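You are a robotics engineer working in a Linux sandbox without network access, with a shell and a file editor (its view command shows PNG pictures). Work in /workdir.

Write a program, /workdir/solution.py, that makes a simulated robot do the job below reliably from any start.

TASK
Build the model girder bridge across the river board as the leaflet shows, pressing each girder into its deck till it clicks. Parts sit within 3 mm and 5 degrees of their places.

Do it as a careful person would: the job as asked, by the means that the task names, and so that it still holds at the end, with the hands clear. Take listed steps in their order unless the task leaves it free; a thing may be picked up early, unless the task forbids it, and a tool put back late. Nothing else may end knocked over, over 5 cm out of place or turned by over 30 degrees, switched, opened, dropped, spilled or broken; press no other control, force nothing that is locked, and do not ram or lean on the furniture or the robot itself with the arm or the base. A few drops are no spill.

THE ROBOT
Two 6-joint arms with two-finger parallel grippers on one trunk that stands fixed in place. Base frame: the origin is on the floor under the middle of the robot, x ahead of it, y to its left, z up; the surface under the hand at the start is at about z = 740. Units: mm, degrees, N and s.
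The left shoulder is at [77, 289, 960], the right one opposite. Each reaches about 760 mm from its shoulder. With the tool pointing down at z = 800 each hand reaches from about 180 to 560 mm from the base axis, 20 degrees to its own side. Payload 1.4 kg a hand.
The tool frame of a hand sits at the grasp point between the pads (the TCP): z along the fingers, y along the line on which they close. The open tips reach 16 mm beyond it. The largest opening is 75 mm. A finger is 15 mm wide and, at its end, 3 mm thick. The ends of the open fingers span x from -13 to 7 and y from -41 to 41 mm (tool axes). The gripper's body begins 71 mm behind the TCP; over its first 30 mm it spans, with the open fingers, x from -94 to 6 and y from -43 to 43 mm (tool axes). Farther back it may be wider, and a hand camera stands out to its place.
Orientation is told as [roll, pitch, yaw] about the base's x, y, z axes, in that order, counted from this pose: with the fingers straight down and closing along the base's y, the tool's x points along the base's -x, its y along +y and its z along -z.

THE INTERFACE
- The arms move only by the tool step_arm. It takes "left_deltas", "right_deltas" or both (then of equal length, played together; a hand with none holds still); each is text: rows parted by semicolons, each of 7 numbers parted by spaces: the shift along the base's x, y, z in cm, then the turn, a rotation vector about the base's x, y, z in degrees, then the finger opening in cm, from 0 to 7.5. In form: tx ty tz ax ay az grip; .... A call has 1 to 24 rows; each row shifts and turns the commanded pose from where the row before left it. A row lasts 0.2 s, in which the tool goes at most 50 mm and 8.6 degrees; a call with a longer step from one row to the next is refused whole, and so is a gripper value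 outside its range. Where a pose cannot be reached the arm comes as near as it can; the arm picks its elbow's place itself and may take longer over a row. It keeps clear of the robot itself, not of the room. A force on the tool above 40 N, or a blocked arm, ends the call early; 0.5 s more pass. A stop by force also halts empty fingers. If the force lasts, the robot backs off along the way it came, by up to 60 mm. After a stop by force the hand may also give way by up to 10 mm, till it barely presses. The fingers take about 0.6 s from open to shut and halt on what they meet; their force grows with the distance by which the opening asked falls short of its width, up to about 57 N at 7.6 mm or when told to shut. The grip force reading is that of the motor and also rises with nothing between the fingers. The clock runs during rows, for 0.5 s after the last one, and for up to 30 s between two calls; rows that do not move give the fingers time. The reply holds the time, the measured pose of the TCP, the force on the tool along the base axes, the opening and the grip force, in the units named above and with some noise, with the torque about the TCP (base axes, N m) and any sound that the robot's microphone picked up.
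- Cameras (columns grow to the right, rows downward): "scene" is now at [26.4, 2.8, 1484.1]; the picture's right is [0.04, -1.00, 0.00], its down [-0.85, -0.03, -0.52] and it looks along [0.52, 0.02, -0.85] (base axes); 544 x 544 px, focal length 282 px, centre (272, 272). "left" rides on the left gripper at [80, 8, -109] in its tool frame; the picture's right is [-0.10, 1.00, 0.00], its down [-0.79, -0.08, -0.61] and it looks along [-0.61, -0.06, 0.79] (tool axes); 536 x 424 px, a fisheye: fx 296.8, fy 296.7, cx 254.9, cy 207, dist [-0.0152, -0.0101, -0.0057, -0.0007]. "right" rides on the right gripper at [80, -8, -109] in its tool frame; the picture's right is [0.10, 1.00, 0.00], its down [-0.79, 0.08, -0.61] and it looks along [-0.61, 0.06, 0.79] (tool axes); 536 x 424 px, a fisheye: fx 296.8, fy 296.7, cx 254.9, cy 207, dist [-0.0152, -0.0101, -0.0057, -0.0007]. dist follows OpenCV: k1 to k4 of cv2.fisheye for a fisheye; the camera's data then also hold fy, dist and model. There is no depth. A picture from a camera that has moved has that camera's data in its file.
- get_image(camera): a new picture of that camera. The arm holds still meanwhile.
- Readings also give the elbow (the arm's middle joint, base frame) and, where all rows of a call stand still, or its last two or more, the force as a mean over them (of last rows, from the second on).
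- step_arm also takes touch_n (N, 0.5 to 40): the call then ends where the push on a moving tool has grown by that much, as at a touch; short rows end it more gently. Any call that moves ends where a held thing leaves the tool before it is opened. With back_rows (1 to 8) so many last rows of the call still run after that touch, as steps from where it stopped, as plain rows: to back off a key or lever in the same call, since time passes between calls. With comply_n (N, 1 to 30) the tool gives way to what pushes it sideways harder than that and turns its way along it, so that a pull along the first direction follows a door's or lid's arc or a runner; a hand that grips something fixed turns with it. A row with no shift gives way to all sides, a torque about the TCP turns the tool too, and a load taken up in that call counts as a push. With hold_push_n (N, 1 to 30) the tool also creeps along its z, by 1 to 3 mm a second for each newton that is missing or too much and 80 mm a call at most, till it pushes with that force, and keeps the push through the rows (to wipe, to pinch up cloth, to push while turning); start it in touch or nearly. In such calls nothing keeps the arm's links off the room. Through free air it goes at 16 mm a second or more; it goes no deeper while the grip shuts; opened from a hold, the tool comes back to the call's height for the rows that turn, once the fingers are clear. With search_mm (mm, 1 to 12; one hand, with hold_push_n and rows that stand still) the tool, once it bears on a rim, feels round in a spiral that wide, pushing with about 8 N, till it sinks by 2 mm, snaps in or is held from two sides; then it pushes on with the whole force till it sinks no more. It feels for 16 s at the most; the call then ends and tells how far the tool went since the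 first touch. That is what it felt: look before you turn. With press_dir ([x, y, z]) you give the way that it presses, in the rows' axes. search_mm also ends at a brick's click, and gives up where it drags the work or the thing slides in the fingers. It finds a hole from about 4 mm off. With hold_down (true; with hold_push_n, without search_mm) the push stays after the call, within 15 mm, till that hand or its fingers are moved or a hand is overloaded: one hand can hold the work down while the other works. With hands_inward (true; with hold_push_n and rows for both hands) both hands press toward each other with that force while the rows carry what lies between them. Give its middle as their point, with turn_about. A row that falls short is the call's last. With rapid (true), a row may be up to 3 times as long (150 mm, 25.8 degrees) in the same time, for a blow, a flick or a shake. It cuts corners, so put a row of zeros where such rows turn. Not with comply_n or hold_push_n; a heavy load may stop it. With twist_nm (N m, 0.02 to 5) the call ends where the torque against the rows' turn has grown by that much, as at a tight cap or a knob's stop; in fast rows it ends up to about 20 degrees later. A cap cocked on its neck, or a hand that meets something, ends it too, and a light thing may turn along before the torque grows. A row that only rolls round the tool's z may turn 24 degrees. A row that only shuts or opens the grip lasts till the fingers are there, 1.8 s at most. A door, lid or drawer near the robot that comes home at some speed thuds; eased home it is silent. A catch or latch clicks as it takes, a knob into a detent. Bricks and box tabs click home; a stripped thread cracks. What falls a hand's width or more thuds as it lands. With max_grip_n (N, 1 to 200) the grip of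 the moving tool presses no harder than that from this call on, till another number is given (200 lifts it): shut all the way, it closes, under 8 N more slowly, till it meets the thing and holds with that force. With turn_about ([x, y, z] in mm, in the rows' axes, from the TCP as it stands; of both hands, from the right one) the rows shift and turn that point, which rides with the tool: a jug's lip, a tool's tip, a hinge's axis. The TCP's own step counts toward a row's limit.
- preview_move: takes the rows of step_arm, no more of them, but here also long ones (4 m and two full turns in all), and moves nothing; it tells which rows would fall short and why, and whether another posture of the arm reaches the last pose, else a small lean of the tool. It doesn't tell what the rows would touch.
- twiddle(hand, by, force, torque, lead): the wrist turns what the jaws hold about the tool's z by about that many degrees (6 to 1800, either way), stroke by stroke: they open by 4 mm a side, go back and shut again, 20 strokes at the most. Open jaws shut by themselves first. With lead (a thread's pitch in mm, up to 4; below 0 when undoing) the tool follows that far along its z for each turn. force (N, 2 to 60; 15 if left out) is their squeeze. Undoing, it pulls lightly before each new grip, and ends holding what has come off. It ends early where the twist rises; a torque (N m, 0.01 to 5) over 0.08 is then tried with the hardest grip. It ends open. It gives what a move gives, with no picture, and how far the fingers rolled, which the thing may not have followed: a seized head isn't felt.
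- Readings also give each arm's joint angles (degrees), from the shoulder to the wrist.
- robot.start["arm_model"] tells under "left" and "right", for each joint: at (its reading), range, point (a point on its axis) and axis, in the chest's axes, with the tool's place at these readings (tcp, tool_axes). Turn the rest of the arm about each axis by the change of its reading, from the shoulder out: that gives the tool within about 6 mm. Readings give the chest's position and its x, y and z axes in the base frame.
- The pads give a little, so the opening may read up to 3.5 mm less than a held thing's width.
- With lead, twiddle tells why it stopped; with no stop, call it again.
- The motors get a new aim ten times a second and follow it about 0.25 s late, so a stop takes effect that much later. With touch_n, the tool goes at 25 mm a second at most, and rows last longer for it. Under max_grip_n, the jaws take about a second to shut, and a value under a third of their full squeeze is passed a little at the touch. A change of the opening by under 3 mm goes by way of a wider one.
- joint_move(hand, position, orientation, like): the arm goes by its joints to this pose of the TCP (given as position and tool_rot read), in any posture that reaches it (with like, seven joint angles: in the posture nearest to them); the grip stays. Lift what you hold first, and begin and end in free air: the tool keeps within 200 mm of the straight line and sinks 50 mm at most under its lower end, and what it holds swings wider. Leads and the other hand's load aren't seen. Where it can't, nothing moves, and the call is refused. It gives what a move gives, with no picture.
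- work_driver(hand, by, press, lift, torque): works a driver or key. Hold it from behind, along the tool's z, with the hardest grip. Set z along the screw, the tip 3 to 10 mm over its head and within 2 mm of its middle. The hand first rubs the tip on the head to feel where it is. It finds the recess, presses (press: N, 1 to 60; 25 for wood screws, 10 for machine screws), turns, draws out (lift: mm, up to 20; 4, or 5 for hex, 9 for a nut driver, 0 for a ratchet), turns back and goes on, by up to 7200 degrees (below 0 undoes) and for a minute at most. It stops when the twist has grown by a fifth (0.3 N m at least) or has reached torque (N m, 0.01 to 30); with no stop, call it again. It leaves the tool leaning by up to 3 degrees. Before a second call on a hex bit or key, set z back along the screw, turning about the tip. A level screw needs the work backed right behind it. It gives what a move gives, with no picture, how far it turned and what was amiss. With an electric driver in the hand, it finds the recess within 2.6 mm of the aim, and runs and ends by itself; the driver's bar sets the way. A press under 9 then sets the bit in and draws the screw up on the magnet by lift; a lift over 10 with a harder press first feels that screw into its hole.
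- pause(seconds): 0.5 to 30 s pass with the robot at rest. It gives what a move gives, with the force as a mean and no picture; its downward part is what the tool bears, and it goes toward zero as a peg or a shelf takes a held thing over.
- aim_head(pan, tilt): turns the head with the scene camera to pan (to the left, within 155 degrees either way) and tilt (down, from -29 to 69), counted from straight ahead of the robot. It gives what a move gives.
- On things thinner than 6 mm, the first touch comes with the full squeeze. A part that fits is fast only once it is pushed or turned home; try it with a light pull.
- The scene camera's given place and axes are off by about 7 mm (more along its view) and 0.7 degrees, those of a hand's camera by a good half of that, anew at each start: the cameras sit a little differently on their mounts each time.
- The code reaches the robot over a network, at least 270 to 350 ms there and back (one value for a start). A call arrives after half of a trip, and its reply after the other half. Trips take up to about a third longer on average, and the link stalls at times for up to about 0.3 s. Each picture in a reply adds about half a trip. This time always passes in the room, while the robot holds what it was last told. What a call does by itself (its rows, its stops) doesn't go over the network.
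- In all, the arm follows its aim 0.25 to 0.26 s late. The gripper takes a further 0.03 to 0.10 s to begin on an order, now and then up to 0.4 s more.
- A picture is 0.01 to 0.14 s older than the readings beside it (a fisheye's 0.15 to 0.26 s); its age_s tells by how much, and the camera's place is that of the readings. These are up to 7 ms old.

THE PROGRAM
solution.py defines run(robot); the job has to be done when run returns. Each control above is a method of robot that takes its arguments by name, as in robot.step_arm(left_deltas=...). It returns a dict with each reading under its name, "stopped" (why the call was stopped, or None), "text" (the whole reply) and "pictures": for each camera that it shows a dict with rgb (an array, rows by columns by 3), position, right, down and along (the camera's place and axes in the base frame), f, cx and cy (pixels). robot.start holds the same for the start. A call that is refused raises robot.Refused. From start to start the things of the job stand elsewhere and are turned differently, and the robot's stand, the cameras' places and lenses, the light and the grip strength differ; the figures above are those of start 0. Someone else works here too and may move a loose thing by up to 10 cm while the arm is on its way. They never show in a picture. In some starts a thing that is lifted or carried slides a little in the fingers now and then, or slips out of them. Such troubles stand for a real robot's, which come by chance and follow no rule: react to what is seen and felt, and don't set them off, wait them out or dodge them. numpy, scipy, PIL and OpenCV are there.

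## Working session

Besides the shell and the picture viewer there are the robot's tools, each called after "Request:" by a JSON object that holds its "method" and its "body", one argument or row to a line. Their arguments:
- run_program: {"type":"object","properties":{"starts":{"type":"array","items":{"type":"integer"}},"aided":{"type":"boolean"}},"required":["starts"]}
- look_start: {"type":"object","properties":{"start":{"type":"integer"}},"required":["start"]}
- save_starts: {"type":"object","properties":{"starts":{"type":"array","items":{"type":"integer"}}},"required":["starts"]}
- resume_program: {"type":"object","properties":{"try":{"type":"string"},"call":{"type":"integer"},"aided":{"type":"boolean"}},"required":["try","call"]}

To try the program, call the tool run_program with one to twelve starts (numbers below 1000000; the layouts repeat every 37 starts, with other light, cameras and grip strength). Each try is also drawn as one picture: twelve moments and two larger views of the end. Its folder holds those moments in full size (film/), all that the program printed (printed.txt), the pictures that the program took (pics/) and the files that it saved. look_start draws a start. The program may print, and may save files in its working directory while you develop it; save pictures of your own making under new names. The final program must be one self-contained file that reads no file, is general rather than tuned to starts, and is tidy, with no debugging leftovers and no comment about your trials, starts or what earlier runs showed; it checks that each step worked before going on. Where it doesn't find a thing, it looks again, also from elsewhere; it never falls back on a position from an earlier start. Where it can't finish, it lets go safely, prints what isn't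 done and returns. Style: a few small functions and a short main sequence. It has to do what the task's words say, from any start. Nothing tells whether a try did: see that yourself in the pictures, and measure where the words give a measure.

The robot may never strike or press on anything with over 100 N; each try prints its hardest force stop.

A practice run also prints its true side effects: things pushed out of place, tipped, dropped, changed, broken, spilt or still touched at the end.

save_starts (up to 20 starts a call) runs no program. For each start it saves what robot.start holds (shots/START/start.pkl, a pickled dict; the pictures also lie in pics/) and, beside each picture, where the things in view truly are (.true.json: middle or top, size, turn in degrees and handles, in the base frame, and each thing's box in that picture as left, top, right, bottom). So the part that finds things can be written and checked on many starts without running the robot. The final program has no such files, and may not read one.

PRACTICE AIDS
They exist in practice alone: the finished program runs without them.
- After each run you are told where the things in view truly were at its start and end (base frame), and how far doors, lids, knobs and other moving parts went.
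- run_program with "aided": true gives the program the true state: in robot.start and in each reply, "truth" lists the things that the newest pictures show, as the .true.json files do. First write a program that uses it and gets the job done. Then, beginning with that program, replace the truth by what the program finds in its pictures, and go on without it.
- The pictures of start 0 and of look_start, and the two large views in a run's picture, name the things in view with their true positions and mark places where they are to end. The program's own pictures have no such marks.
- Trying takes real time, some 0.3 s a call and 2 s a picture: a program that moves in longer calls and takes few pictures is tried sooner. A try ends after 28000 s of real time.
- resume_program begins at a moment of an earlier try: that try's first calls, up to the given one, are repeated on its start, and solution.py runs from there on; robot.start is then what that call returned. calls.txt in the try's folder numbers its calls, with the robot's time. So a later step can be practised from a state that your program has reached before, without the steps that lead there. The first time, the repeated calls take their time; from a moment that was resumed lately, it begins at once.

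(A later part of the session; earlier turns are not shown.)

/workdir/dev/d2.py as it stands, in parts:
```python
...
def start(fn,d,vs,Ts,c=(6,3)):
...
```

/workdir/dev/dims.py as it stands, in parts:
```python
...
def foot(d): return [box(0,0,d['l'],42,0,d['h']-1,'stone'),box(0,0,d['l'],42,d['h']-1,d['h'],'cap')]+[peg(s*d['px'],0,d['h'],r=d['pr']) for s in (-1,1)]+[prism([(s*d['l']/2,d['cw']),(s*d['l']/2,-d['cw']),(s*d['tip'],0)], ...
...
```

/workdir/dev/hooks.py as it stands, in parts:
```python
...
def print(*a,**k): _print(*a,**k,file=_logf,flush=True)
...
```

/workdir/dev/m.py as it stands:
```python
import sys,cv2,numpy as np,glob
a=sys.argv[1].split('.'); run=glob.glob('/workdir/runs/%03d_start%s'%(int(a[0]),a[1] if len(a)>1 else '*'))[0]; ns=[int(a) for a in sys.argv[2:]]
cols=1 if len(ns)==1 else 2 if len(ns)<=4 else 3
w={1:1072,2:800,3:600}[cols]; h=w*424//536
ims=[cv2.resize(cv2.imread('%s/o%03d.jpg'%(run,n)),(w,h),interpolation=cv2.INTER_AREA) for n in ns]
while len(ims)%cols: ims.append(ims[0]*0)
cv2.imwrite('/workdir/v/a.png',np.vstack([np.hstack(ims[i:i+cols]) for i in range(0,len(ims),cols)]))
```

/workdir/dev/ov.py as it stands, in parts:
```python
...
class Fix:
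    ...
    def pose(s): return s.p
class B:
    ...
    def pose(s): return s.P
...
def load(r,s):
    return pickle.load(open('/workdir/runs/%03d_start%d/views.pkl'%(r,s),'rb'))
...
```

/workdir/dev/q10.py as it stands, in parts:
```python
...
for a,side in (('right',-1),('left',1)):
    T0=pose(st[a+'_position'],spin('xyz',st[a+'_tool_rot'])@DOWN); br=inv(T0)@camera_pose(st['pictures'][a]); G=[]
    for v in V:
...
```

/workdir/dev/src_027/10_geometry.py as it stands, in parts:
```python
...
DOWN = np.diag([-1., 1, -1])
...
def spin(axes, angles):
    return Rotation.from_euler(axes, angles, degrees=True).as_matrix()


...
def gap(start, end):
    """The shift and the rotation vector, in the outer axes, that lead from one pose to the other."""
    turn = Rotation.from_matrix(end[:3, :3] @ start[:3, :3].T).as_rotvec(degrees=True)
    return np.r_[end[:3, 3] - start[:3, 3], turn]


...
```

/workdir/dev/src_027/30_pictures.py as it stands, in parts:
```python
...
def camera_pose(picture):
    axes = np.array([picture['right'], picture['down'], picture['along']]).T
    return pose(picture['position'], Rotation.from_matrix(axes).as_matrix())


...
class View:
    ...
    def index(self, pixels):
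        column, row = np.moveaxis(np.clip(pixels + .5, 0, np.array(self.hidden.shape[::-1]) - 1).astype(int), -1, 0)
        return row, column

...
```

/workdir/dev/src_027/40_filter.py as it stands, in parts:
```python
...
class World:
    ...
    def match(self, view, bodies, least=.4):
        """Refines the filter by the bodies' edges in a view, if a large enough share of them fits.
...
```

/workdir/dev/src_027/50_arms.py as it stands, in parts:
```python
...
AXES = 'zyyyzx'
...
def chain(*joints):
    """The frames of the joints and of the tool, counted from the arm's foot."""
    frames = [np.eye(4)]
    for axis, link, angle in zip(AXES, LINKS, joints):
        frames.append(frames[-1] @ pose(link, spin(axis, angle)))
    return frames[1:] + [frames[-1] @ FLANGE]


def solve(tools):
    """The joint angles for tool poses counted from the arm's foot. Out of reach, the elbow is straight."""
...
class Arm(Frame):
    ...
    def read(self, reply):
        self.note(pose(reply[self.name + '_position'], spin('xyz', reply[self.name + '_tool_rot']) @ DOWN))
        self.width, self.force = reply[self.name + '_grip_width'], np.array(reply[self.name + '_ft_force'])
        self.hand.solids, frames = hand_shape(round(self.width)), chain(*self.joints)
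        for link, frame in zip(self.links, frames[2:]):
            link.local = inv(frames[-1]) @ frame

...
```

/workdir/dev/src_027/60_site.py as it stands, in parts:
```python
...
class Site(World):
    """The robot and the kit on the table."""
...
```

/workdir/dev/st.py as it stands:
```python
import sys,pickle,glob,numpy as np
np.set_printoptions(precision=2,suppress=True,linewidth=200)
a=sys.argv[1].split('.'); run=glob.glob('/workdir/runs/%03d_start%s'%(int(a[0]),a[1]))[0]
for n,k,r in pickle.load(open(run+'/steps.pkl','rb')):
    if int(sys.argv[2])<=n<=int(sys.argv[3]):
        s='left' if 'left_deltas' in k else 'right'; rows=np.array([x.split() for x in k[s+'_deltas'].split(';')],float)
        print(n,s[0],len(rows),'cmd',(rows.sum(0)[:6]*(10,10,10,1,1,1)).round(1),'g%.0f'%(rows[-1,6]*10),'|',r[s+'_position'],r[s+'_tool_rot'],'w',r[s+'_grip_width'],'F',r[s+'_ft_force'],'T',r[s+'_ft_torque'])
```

```bash
cd /workdir; python dev/m.py 27.8 236 240 243 245 259 269; python dev/st.py 27.8 237 265
```

```text
237 l 2 cmd [0.4 1.1 0.3 0.2 0.1 0.1] g48 | [343.6, 424.1, 775.6] [-1.6, -29.1, -2.0] w 47.6 F [-1.2, 0.5, 0.3] T [-0.03, 0.04, -0.04]
238 l 5 cmd [0. 0. 0. 0. 0. 0.] g0 | [344.1, 425.5, 775.7] [-1.6, -29.1, -1.8] w 33.2 F [-1.2, -0.9, 3.2] T [-0.08, 0.09, 0.02]
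239 l 4 cmd [ 0.6 -0.  27.6 -0.  -0.  -0. ] g0 | [344.4, 423.5, 802.2] [-1.6, -29.1, -2.0] w 33.1 F [-1.2, 0.3, -1.4] T [-0.02, -0.03, -0.04]
242 l 20 cmd [ 194.1 -351.    39.8   -3.9   18.1    6.5] g0 | [539.2, 73.0, 843.8] [-5.4, -10.9, 6.4] w 33.1 F [-6.3, 3.4, 0.2] T [-0.02, 0.02, -0.05]
244 l 3 cmd [  1.3  -1.2 -12.3  -0.    0.   -0. ] g0 | [537.5, 73.4, 837.7] [-5.2, -10.4, 6.4] w 33.1 F [-7.6, 3.8, 8.2] T [0.07, -0.1, -0.01]
246 l 2 cmd [-0.3  0.1 -0.1  0.   0.   0. ] g0 | [537.1, 73.1, 837.5] [-5.2, -10.5, 6.4] w 33.1 F [2.8, -0.2, 11.4] T [0.14, -0.03, 0.02]
247 l 4 cmd [-5.6  2.7 23.3 -0.  -0.   0. ] g0 | [532.9, 75.2, 850.5] [-5.4, -10.7, 6.4] w 33.1 F [6.7, -2.6, -1.2] T [-0.03, -0.01, 0.0]
249 l 2 cmd [ 5.5 -0.9 -9.2  0.  -0.   0.2] g0 | [539.3, 74.0, 844.2] [-5.4, -11.3, 6.8] w 33.1 F [0.6, 0.3, 0.0] T [-0.06, -0.03, -0.05]
251 l 3 cmd [ -5.2   3.4 -13.   -0.4   2.7  -0.2] g0 | [538.8, 75.5, 837.4] [-5.7, -9.7, 7.0] w 33.1 F [3.3, -1.9, 10.1] T [0.16, -0.1, 0.0]
253 l 2 cmd [-1.7  0.7 -0.4  0.   0.   0. ] g0 | [538.1, 75.8, 837.4] [-5.8, -9.8, 7.0] w 33.1 F [4.9, -2.1, 11.7] T [0.14, -0.08, 0.04]
254 l 4 cmd [-5.6  2.6 23.2 -0.  -0.   0. ] g0 | [528.0, 80.6, 852.5] [-5.0, -8.4, 6.9] w 33.1 F [7.4, -4.3, -0.3] T [0.02, 0.0, 0.05]
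256 l 4 cmd [  3.8  -2.3 -11.7  -0.5  -0.2  -0.4] g0 | [529.1, 80.2, 843.3] [-5.3, -8.2, 6.6] w 33.1 F [4.2, -1.8, -0.2] T [0.05, -0.01, 0.02]
258 l 4 cmd [ -0.6  -0.2 -13.8  -0.5   1.4  -0. ] g0 | [535.3, 77.7, 837.5] [-6.3, -8.4, 6.6] w 33.1 F [-5.9, 2.6, 10.2] T [0.14, -0.14, 0.04]
260 l 3 cmd [ -7.2   1.2 -14.    0.5   2.   -0.1] g0 | [531.2, 78.8, 831.5] [-6.4, -7.2, 6.7] w 33.3 F [-0.8, 2.5, 20.7] T [0.08, -0.21, 0.05]
261 l 2 cmd [ -2.6  -0.2 -10.2   0.7   0.8  -0.2] g0 | [526.0, 80.8, 825.0] [-5.2, -6.1, 6.3] w 33.4 F [-0.4, 3.9, 26.1] T [-0.07, -0.21, 0.05]
262 l 2 cmd [ 3.  -2.3 -5.5 -0.3 -0.4  0.1] g0 | [524.6, 81.2, 821.5] [-4.9, -5.4, 6.1] w 33.9 F [-1.3, 3.7, 29.3] T [0.0, -0.21, 0.0]
263 l 11 cmd [  6.7  -3.9 -15.2  -0.5  -1.2   0.3] g0 | [522.5, 83.8, 810.0] [-3.9, -4.3, 5.7] w 37.2 F [-5.2, 7.2, 33.3] T [-0.18, -0.26, 0.03]
264 l 3 cmd [-10.5   7.1   3.4   1.4   2.4  -0.6] g0 | [521.5, 85.8, 810.8] [-3.9, -4.4, 5.6] w 37.2 F [0.4, 3.6, 29.6] T [-0.2, -0.21, 0.04]
265 l 5 cmd [0. 0. 0. 0. 0. 0.] g53 | [521.2, 84.8, 796.2] [-3.4, -3.7, 5.4] w 53.1 F [-4.1, 3.7, 10.9] T [-0.11, -0.05, -0.02]
```

View /workdir/v/a.png

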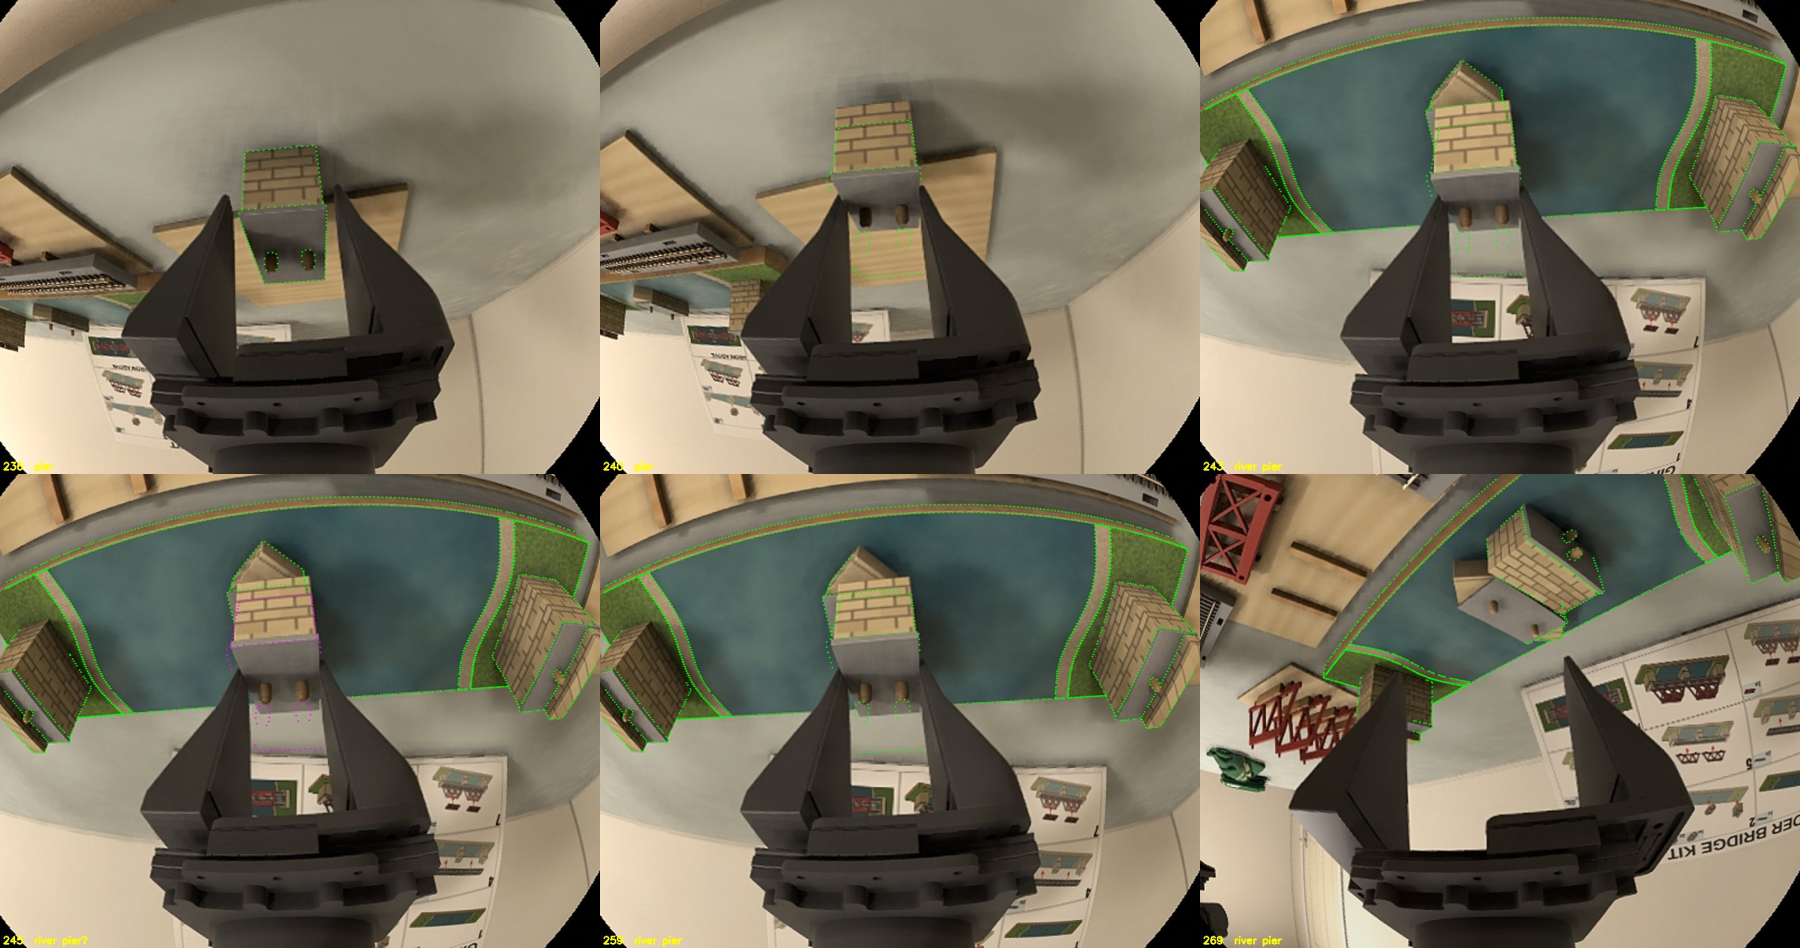

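```bash
cd /workdir/dev; cat > slides.py <<'E'
from ov import *
# in-hand changes between successive views of a held part
for r in (23,24,25,26,27):
  for d in sorted(glob.glob('/workdir/runs/%03d_start*'%r)):
    s=int(d.split('start')[1]); out=[]
    L=open(d+'/log.txt').read().split('\n'); import re
    for i,l in enumerate(L):
        m=re.match(r'  #(\d+) (abutment|footing|pier|deck|girder|bracing) (ok|NO) (.*) d\[(.*?)\] err(\[.*\])?',l)
        if not m or len(m[4].split())!=3: continue
        dd=np.array(m[5].split(),float)
        if norm(dd[:3])>5.5 or norm(dd[3:])>4.5: out.append('#%s %s %s d%s %s'%(m[1],m[2][:4],m[4],dd.round(0),m[6]))
    print(r,s,*out,sep='\n    ')
E
python slides.py | cut -c1-140
```

```text
23
    1
23
    26
    #232 deck 0.30/-55 0.71/182 0.71/183 d[-4. -6. -5.  0.  1. -1.] [7.5 -3.8 -0.6 -1.1]
23
    4
    #270 gird 0.74/169 0.73/168 0.72/167 d[-1.  4. -4.  2.  0. -0.] [7.2 4.1 0.7 0.4]
    #433 brac 0.27/-44 0.65/103 0.65/104 d[ 1.  7. -2. -0. -0.  0.] [6.8 0.2 -0.4 0.5]
23
    5
24
    1
24
    24
    #382 deck 0.33/9 0.33/10 0.21/-37 d[-6. -2. -3.  0. -1.  0.] [11.4 5.8 -0.8 0.2]
    #527 gird 0.16/-46 0.56/73 0.56/76 d[-6. -8. -5. -7.  4. -0.] [10.7 4.7 -3.3 -0.8]
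24
    26
    #408 gird 0.22/-15 0.22/-15 0.34/8 d[  9. -20.   1.  -0.   1.   1.] [-7.2 4.6 -0.4 -1.5]
    #499 gird 0.20/-34 0.60/95 0.62/103 d[-5. -8. -4. -7.  4. -0.] [0.6 6.3 -3.5 -1]
    #508 gird 0.60/110 0.60/110 0.62/113 d[-4. -3. -3. -1.  1. -0.] [0.9 4.6 -2.2 -1]
24
    5
25
    24
25
    26
    #352 gird 0.70/165 0.70/165 0.70/164 d[ 7.  2.  0. -0. -0.  1.] [-7.8 -7.3 -0.8 -2.1]
    #355 gird 0.51/43 0.53/50 0.57/58 d[  1. -10.   1.   0.  -1.  -1.] [-13.8 -5.3 -0.5 -0.8]
    #374 gird 0.49/36 0.50/39 0.51/43 d[ 4. -4.  0. -0. -1. -0.] [-14.8 -3.9 -1 0.4]
    #392 gird 0.48/38 0.49/40 0.49/39 d[ 5. -4. -1. -0. -1. -0.] [-14.3 -4.3 -1.9 0.7]
    #410 gird 0.48/33 0.49/35 0.51/40 d[ 3. -5.  1. -0. -1. -0.] [-14.8 -4.3 -1.5 0.4]
25
    31
    #443 gird 0.70/168 0.70/166 0.69/164 d[ 6.  1. -1. -0. -0.  0.] [-11.4 5.8 -1.9 -0.7]
    #446 gird 0.61/31 0.62/31 0.62/31 d[-6. -2.  1. -0.  0. -1.] [-13.3 5 -1.8 -0.8]
    #557 gird 0.72/157 0.72/157 0.73/157 d[-6. -1.  1.  0.  1. -0.] [-11.2 0.5 0.2 -1.2]
    #586 gird 0.12/-57 0.15/-49 0.72/135 d[ 2. 18.  4. 15. -2. -1.] [-12 0.2 0.1 -1.3]
25
    9
    #407 gird 0.68/159 0.68/160 0.67/159 d[ 1.  0. -8.  1.  0.  0.] [6.7 -6.8 1.3 0.1]
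26
    10
26
    26
26
    31
    #372 deck 0.25/-20 0.56/110 0.55/109 d[-3.  1. -6.  3.  0.  0.] [-10.5 0.8 -0.2 0.1]
    #392 gird 0.45/6 0.51/10 0.57/15 d[-2.  5. -0. -0. -0. -0.] [-14.8 2.8 0.6 -1.5]
26
    9
27
    1
    #214 abut 0.46/13 0.57/19 0.55/28 d[ 0. -5. -4. -4. -0. -0.] [2 -1.7 0.4 -0.9]
27
    17
    #517 gird 0.80/204 0.80/203 0.79/203 d[-4. -3. -4. -0.  1. -0.] [-3.5 6.4 1.2 0.4]
27
    24
27
    26
    #475 gird 0.70/112 0.70/112 0.69/110 d[-4. -5. -4. -0.  1.  0.] [-3.7 6.7 1.3 0.5]
    #523 gird 0.12/-60 0.17/-38 0.70/104 d[16.  9. 17.  3. -2.  0.] [0.7 8.2 7.4 1]
    #526 gird 0.16/-38 0.25/-14 0.63/93 d[ -3.  -8. -16.  -3.  -0.  -1.] [-1 5.9 0.4 -0.4]
27
    3
27
    5
    #390 gird 0.71/167 0.71/167 0.71/167 d[ 1. -5. -2. -3. -0.  1.] [-0.2 -3.8 -1.9 -0.5]
27
    8
    #240 pier 0.21/-6 0.26/-3 0.41/10 d[-9.  2. -3.  0. -8.  0.] [6.1 1.4 15.5 -1.2]
27
    9
    #340 deck 0.20/-39 0.51/87 0.50/85 d[-0.  1. -6. -4.  0.  0.] [12.4 1.1 -0.3 0.8]
    #348 deck 0.25/-18 0.53/93 0.53/92 d[-0. -1. -2. -5.  0. -0.] [12.2 1.9 0.2 1]
```

```bash
cd /workdir/dev; cat > tau.py <<'E'
from ov import *
rows=[]
for r in (26,27):
  for d in sorted(glob.glob('/workdir/runs/%03d_start*'%r)):
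    s=int(d.split('start')[1]); import re
    S={n:(k,x) for n,k,x in pickle.load(open(d+'/steps.pkl','rb'))}
    for l in open(d+'/log.txt'):
        m=re.match(r'  (move|swing) (left|right) (\d+)',l)
        if not m or int(m[3]) not in S: continue
        k,x=S[int(m[3])]; a=m[2]; foot=pose((60,300*(1 if a=='left' else -1),960))
        P=pose(x[a+'_position'],spin('xyz',x[a+'_tool_rot'])@DOWN); q=solve(inv(foot)@P); fr=foot@np.array(chain(*q)); F=np.array(x[a+'_ft_force'])
        tau=[np.cross(P[:3,3]-f[:3,3],F)@f[:3,'xyz'.index(ax)]/1000 for f,ax in zip(fr,AXES)]
        rows.append([r,s,int(m[3]),m[1]=='move',q[2],*F,*tau[:3]])
R=np.array(rows); np.set_printoptions(precision=2)
print(len(R)); print(np.percentile(np.abs(R[:,8:]),[50,90,99,99.7],axis=0))
print(R[np.argsort(-np.abs(R[:,8:]).max(1))[:25]].round(1))
E
python tau.py
```

```text
2224
[[0.24 0.41 0.78]
 [0.9  0.97 1.7 ]
 [1.85 1.77 2.61]
 [2.21 2.26 3.  ]]
[[ 27.    8.  262.    1.  -62.4  -1.3   3.7  29.3   1.4 -14.1  -6.5]
 [ 27.    8.  261.    1.  -60.6  -0.4   3.9  26.1   1.7 -12.7  -6. ]
 [ 27.    8.  260.    1.  -61.1  -0.8   2.5  20.7   1.  -10.1  -4.8]
 [ 27.    3.  471.    1.  -26.9   3.9  -3.2  14.   -0.8  -7.1  -4.6]
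 [ 27.    3.  447.    1.   -5.8   2.6  -1.1  12.5  -0.1  -5.9  -4. ]
 [ 27.   26.  528.    1.  -37.2   7.2   2.9   8.   -1.   -4.6  -4.2]
 [ 27.   26.  143.    0.  -35.3  -9.4   3.4  -1.   -0.7   1.8   3. ]
 [ 27.    5.  158.    1.  -33.9  -7.7   4.6  -1.5   0.4   2.1   3. ]
 [ 26.   26.  168.    1.  -38.2  -9.5  -4.2  -0.4   1.    1.7   2.8]
 [ 27.   24.  303.    1.  -45.    9.   -6.5  -0.3  -0.6  -1.4  -2.8]
 [ 26.   31.  167.    1.  -48.6  -7.8   5.8  -1.1   0.1   1.9   2.8]
 [ 27.    1.  159.    1.  -35.7  -6.7   5.7  -0.9   0.3   1.8   2.8]
 [ 27.    9.  245.    1.  -28.9  -7.5   5.3  -0.1   0.3   1.5   2.8]
 [ 27.   26.   33.    0.  -28.4  -9.    3.2   0.4   0.1   1.1   2.7]
 [ 26.   31.  169.    1.  -50.7  -7.2   5.9  -1.3   0.3   2.    2.7]
 [ 27.    9.  310.    0.  -20.3  -7.1  -4.3  -0.9  -0.5   1.4   2.7]
 [ 27.    5.   46.    1.  -35.4   5.8   4.2   1.8   0.5  -2.3  -2.7]
 [ 27.    5.  325.    1.  -41.4  -8.9  -2.6  -1.3   0.2   1.6   2.7]
 [ 27.   26.   39.    1.  -31.4  -8.7   2.9   0.7   0.1   1.3   2.7]
 [ 27.   24.  477.    1.  -32.1  -9.2   0.6   0.7  -0.2   1.3   2.6]
 [ 26.   26.  330.    0.  -41.2  -9.2   0.   -1.6  -0.8   1.6   2.6]
 [ 26.    9.  303.    1.  -41.6  -5.2  -9.2   1.3  -0.3   1.3   2.6]
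 [ 26.   26.  119.    0.  -40.9  -8.5  -3.   -1.3   0.1   1.6   2.6]
 [ 27.   17.  219.    0.  -33.1  -6.9   6.5   0.2   0.9   1.3   2.6]
 [ 26.   26.  221.    0.  -27.   -8.2  -2.7  -0.1  -0.    1.2   2.6]]
```

```bash
cd /workdir/dev; cat > pj.py <<'E'
from ov import *
np.set_printoptions(precision=1)
allo=[]
for r,s in (27,26),(27,3),(27,8),(27,9):
    V=load(r,s); st=pickle.load(open('/workdir/runs/%03d_start%d/start.pkl'%(r,s),'rb')); site=Site(type('F',(),{'start':st})); A={a.name:a for a in site.arms}
    O=[]
    for v in V:
        if v['arm'] in A and v['no']<900:
            a=A[v['arm']]; T=a.foot@chain(*v['joints'])[-1]; O.append([v['no'],a.side,*gap(T,camera_pose(v['picture'])@inv(a.bracket)),v['joints'][2]])
    O=np.array(O); n=norm(O[:,2:5],axis=1); print(r,s,np.percentile(n,[10,50,90,99]),'mean',O[:,2:8].mean(0),'sd',O[:,2:8].std(0)); print(O[np.argsort(-n)[:4]])
print(V[20]['picture'].keys())
E
python pj.py
```

```text
27 26 [0.6 1.3 2.  2.7] mean [-1.  -0.2  0.2 -0.   0.   0. ] sd [1.1 0.9 1.  0.2 0.3 0.1]
[[518.   -1.  -14.6  -9.5 -13.3  -2.9   4.4  -0.8 -61.8]
 [ 84.    1.    3.6  -0.8   1.1  -0.2  -1.    0.1  -3. ]
 [402.   -1.   -0.7  -2.5  -0.7  -0.    0.1  -0.   10.7]
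 [527.   -1.   -2.   -1.1   0.8  -0.    0.1   0.  -38.6]]
27 3 [0.2 0.8 1.9 3.5] mean [-0.1 -0.4  0.1 -0.   0.  -0. ] sd [0.9 0.7 0.6 0.1 0.1 0. ]
[[446.   -1.    2.1  -3.5   6.2  -0.7  -0.3   0.1 -10.6]
 [ 84.   -1.    5.4   1.4   1.5   0.4  -1.3  -0.2 -10.4]
 [184.   -1.   -1.9  -1.7  -1.   -0.    0.2   0.  -38.3]
 [609.   -1.    1.3  -2.   -0.1  -0.1   0.   -0.1  49. ]]
27 8 [0.5 1.  1.9 2.3] mean [-0.8  0.   0.1  0.  -0.   0. ] sd [0.6 0.6 0.4 0.1 0.1 0. ]
[[ 79.    1.    3.8  -1.5   0.7  -0.3  -1.1   0.2  -5.2]
 [697.   -1.   -1.9  -1.2   0.4   0.    0.1   0.1  29. ]
 [699.   -1.   -1.9  -1.    0.8   0.1   0.1   0.1  29.3]
 [287.    1.   -1.9  -0.4  -1.2   0.    0.2   0.1 -43. ]]
27 9 [0.5 0.9 1.6 2. ] mean [ 0.4  0.2 -0.4  0.   0.   0. ] sd [0.7 0.5 0.4 0.  0.  0. ]
[[526.   -1.   -0.7   1.7  -1.5   0.1   0.    0.1 -15.4]
 [304.   -1.    0.2  -1.5  -1.8  -0.2   0.1   0.  -40.2]
 [491.   -1.   -0.1   1.9  -0.8   0.    0.    0.  -44.5]
 [729.   -1.    1.9  -0.1   0.1  -0.   -0.    0.1 -16.8]]
dict_keys(['position', 'right', 'down', 'along', 'f', 'cx', 'cy', 'fy', 'dist', 'model', 'age_s', 'rgb'])
```

```bash
cd /workdir/dev; cat > pj.py <<'E'
from ov import *
np.set_printoptions(precision=2)
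for r,s in (27,26),(27,8),(27,9):
    V=load(r,s); st=pickle.load(open('/workdir/runs/%03d_start%d/start.pkl'%(r,s),'rb')); site=Site(type('F',(),{'start':st})); A={a.name:a for a in site.arms}
    for a in site.arms:
      O=[];W=[]
      for v in V:
        if v['arm']==a.name and v['no']<900:
            T=a.foot@chain(*v['joints'])[-1]; C=camera_pose(v['picture'])
            O.append(gap(a.bracket,inv(T)@C)); W.append(gap(T@a.bracket,C))
      O=np.array(O);W=np.array(W); mad=lambda X:1.48*np.median(np.abs(X-np.median(X,0)),0)
      print(s,a.name,'tool',np.median(O,0),mad(O),'base',np.median(W,0)[:3],mad(W)[:3],a.bracket[:3,3])
print([v['picture']['position'] for v in V[20:24]],V[20]['picture']['right'])
E
python pj.py
```

```text
26 right tool [ 0.3   0.84 -1.25  0.05 -0.01  0.04] [0.22 0.93 0.33 0.04 0.04 0.03] base [-1.47 -0.48  0.56] [0.36 0.25 0.21] [  80.83   -8.64 -108.68]
26 left tool [ 0.15 -0.15 -0.46 -0.01 -0.02 -0.05] [0.57 0.63 0.27 0.04 0.05 0.04] base [-0.73 -0.03  0.21] [0.47 0.33 0.16] [  80.85    8.02 -107.78]
8 right tool [ 0.14  0.6  -0.77 -0.07 -0.07  0.03] [0.34 0.66 0.39 0.06 0.04 0.04] base [-1.1  -0.13  0.25] [0.6  0.31 0.25] [  80.8    -8.84 -108.94]
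8 left tool [ 0.58 -0.04 -0.39 -0.03 -0.05  0.02] [0.31 0.38 0.3  0.04 0.04 0.04] base [-0.71  0.08 -0.06] [0.28 0.31 0.23] [  80.47    7.91 -108.25]
9 right tool [ 0.2  -0.3   0.3  -0.01  0.03 -0.01] [0.32 0.61 0.29 0.05 0.04 0.03] base [ 0.34 -0.01 -0.17] [0.68 0.28 0.47] [  79.46   -7.08 -109.15]
9 left tool [ 0.63 -0.08  0.12 -0.04  0.03  0.05] [0.3  0.28 0.17 0.05 0.03 0.03] base [-0.3   0.07 -0.54] [0.23 0.34 0.23] [  79.75    7.95 -108.48]
[array([447.7, -82.3, 806.5]), array([441.3, -82.1, 805.8]), array([434.7, -82.1, 805.6]), array([428.3, -82.1, 805.9])] [-0.05  0.99 -0.1 ]
```

```bash
cd /workdir; python dev/st.py 27.26 510 530 | cut -c1-150; grep -n -A22 '#514 \|#513 ' runs/027_start26/log.txt | cut -c1-150 | head -40; grep -h ' q3 \| q \[' runs/027_start*/log.txt | sed -E 's/.* q3 (-?[0-9]+).*/\1/; s/.* q \[[^ ]+ [^ ]+ ([^ ]+) .*/\1/' | sort -n | uniq -c | head -14 | tr '\n' ';'
```

```text
510 r 2 cmd [ 5.8  1.6  2.4  0.3 -1.3  2.3] g0 | [522.8, 18.0, 921.5] [-3.4, -45.5, 96.7] w 3.9 F [-8.2, -2.4, -0.8] T [-0.04, -0.05, -0.03]
511 r 2 cmd [-2.  -1.4 -8.3 -0.7  0.6  0.2] g0 | [520.1, 16.7, 911.7] [-2.4, -45.0, 96.3] w 3.9 F [6.6, 2.5, 0.8] T [-0.04, 0.03, -0.05]
512 r 2 cmd [ 0.8 -0.1 -0.7 -0.1 -0.  -0.1] g0 | [520.1, 17.1, 910.8] [-2.2, -45.0, 96.3] w 3.9 F [-3.9, -2.3, -0.2] T [-0.06, -0.05, 0.04]
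513 r 13 cmd [-0.  -2.5 -7.2 -0.9  0.2 -0.4] g0 | [519.7, 16.9, 909.4] [-2.4, -44.8, 96.3] w 3.9 F [-4.1, -1.3, 1.3] T [-0.09, 0.03, 0.0]
515 r 2 cmd [-0.4  2.3  5.8  0.7 -0.3  0.3] g0 | [519.4, 18.1, 912.6] [-2.6, -44.8, 96.6] w 3.9 F [-10.0, -4.7, -1.9] T [0.08, -0.06, 0.0]
516 r 2 cmd [-5.3 -2.2  5.7 -2.1  5.5 -2.4] g0 | [528.1, 24.7, 932.2] [-1.9, -46.2, 95.0] w 4.0 F [-4.8, -3.2, 5.8] T [0.41, -0.05, 0.04]
519 r 4 cmd [-13.4  -8.9 -19.2  -3.3   5.   -1.2] g0 | [505.8, 8.3, 896.8] [10.4, -39.8, 84.4] w 3.9 F [4.1, 1.7, -1.5] T [0.09, -0.13, 0.02]
520 r 3 cmd [ 9.8  7.9 13.3  3.  -4.   1. ] g0 | [509.3, 11.0, 907.3] [7.4, -41.5, 86.6] w 3.9 F [7.1, 3.0, 1.5] T [-0.07, 0.05, 0.01]
521 r 2 cmd [ 6.9  5.5  0.6  1.5 -1.5  0.7] g0 | [518.5, 18.0, 910.3] [4.6, -43.5, 89.2] w 3.9 F [-7.3, -3.4, -2.0] T [-0.04, -0.04, -0.02]
522 r 21 cmd [ -3.4  -2.8 -10.5   1.5  -4.1  -0.4] g0 | [512.9, 16.5, 899.5] [0.0, -45.2, 92.3] w 3.9 F [7.8, 3.4, 0.5] T [0.01, 0.06, 0.0]
524 r 2 cmd [-2.2  1.3 -0.3  0.2  0.8  0.2] g0 | [519.1, 21.6, 910.9] [-3.5, -46.9, 95.2] w 3.9 F [-6.3, -2.7, 6.0] T [-0.3, -0.06, -0.06]
525 r 3 cmd [-15.8 -10.3 -11.   -3.7   3.8  -0.6] g0 | [515.8, 21.5, 908.2] [-3.0, -46.0, 95.4] w 4.0 F [0.8, 0.3, 11.9] T [-0.32, -0.19, -0.01]
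528 r 2 cmd [-5.3 -4.   3.4  0.4  2.5 -1.7] g0 | [509.5, 16.4, 906.7] [0.5, -46.3, 92.1] w 4.0 F [7.2, 2.9, 8.0] T [0.04, -0.23, 0.12]
529 r 2 cmd [ 1.4  1.2  2.7  0.2  0.  -0.9] g0 | [509.2, 15.5, 905.1] [0.9, -46.1, 91.0] w 4.0 F [0.6, 1.0, 1.0] T [0.22, -0.22, 0.2]
530 r 2 cmd [ 1.9  2.1  2.6  0.5 -0.3 -0.1] g0 | [509.7, 15.7, 905.3] [1.1, -45.9, 90.8] w 4.0 F [2.4, 0.7, 1.4] T [0.22, -0.19, 0.14]
453:  #514 river board ok 0.37/124 0.44/247 0.44/247 d[1.2 0.5 0.2 0.5 0.1 -2.4] err[-0.7 7.1 0.8 0.9]
454:  #514 deck NO 0.12/-55 0.13/-45 d[0 0 0 0 0 0] err
455:  #514 girder ok 0.63/93 0.63/94 0.63/94 d[0.7 -0.4 -0.4 0 -0.2 0] err[-2 6.8 0.8 0.4]
456-   miss 514 [2.2 -0.9 8.5 -0.6 -0.3 2.5] [-4.1 -1.3 1.3]
457-   settle 0 False [-1.3 0.5]
458-  #517 river board ok 0.42/235 0.42/236 0.42/237 d[0 -0.3 -0.1 0 0 0] err[-0.6 6.9 0.8 0.9]
459-  #518 river board NO 0.10/-152 0.16/-127 0.20/-109 d[0 0 0 0 0 0] err
460-  #517 deck NO 0.15/-73 0.15/-72 d[0 0 0 0 0 0] err
461-  #518 deck NO 0.14/-49 0.23/-25 d[0 0 0 0 0 0] err
462-  #517 girder NO 0.12/-53 0.23/-18 0.23/-20 d[0 0 0 0 0 0] err
463-  #518 girder ok 0.48/8 0.51/10 0.57/14 d[0.2 -0.1 0 0 0 -0.1] err[19.6 21.9 23.9 1.3]
464-   miss 518 [11.1 9 33.7 0.7 -0.1 1.4] [-4.8 -3.2 5.8]
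465-  move right 519 calls 1 miss [14.4 11 16.1 3.1 -3.8 1] F [4.1 1.7 -1.5] q3 -64
466-  move right 520 calls 1 miss [10.8 7.9 3.4 1.6 -1.4 0.7] F [7.1 3 1.5] q3 -59
467-  move right 521 calls 1 miss [1.5 0.4 -1.1 -0.4 0.6 0] F [-7.3 -3.4 -2] q3 -62
468-  #523 river board ok 0.52/392 0.52/393 0.52/395 d[0.2 0 0.1 0.1 0 0] err[-0.6 6.8 0.8 0.9]
469-  #523 deck ok 0.41/33 0.42/37 d[0 0 0 0 0 -0.1] err[-1 6 0.7 0.8]
470-  #523 girder ok 0.12/-60 0.17/-38 0.70/104 d[15.6 8.7 16.7 2.6 -2.5 0.1] err[0.7 8.2 7.4 1]
471-   miss 523 [10.6 7.5 19.4 1.9 -1.7 0.3] [7.8 3.4 0.5]
472-   settle 1 False [-1.3 0.5]
473-  #526 river board ok 0.47/338 0.47/335 0.47/335 d[0 0.2 0 0 0 0.1] err[-1.2 6.6 0.7 1]
474-  #527 river board ok 0.15/-122 0.50/186 0.50/188 d[9.9 2.1 3.1 0.3 -1.3 -0.8] err[3.2 7.1 0.7 0]
475-  #526 deck NO 0.23/-32 0.23/-35 d[0 0 0 0 0 0] err
476-  #527 deck ok 0.49/69 0.49/70 d[0.1 -0.2 0.1 0 0 -0.1] err[1.1 6 0.6 -0.3]
477-  #526 girder ok 0.16/-38 0.25/-14 0.63/93 d[-2.6 -8.1 -16.4 -3 -0.2 -0.7] err[-1 5.9 0.4 -0.4]
      1 -64;      1 -63;      2 -62;      2 -61;      2 -60;      1 -59;      2 -58;      1 -57;      2 -56;      2 -55;      2 -54;      4 -53;      8 -52;      6 -51;
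```

```bash
cd /workdir; python dev/st.py 27.8 665 670 | cut -c1-150; python dev/m.py 27.8 664 666 674; grep -h 'Trying' runs/027_start*/log.txt | sort | uniq -c
```

```text
665 l 3 cmd [ -1.5 -11.6 -19.4   0.1   0.5   0.3] g67 | [335.0, 25.8, 775.1] [-3.4, -34.0, -85.3] w 67.5 F [-3.6, 3.2, 1.0] T [0.0, -0.02, 0.05]
667 l 2 cmd [-0.8  0.7 -0.1 -0.1  0.2  0.2] g67 | [335.1, 26.7, 774.7] [-3.7, -34.0, -85.0] w 67.4 F [-2.5, 1.4, 1.0] T [-0.01, -0.06, 0.0]
668 l 5 cmd [0. 0. 0. 0. 0. 0.] g0 | [334.3, 25.9, 774.3] [-3.5, -34.0, -85.2] w 65.4 F [0.9, -0.8, 1.1] T [0.03, 0.05, 0.01]
669 l 2 cmd [-0.8 -0.8 -0.4  0.  -0.2 -0.1] g0 | [334.1, 25.6, 774.4] [-3.5, -34.1, -85.3] w 65.4 F [2.8, -1.0, 0.2] T [0.07, 0.07, -0.03]
670 l 5 cmd [0. 0. 0. 0. 0. 0.] g75 | [333.4, 25.7, 773.7] [-3.5, -34.1, -85.3] w 74.7 F [1.9, 0.3, 0.1] T [-0.02, 0.04, -0.01]
      1 Trying again: the abutment is not where it was.
      2 Trying again: the bracing does not sit right.
      1 Trying again: the fingers missed the bracing.
      1 Trying again: the left arm was stopped in row 8 (left hand): the held thing left the tool; the commanded pose is now the measured one.
      1 Trying again: the left arm was stopped in row 9 (left hand): the held thing left the tool; the commanded pose is now the measured one.
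      2 Trying again: the pier is not where it was.
      1 Trying again: the pier slipped out of the fingers.
      1 Trying again: the right arm finds no way.
      1 Trying again: the right hand bears on something.
      1 Trying again: the river board does not slide.
```

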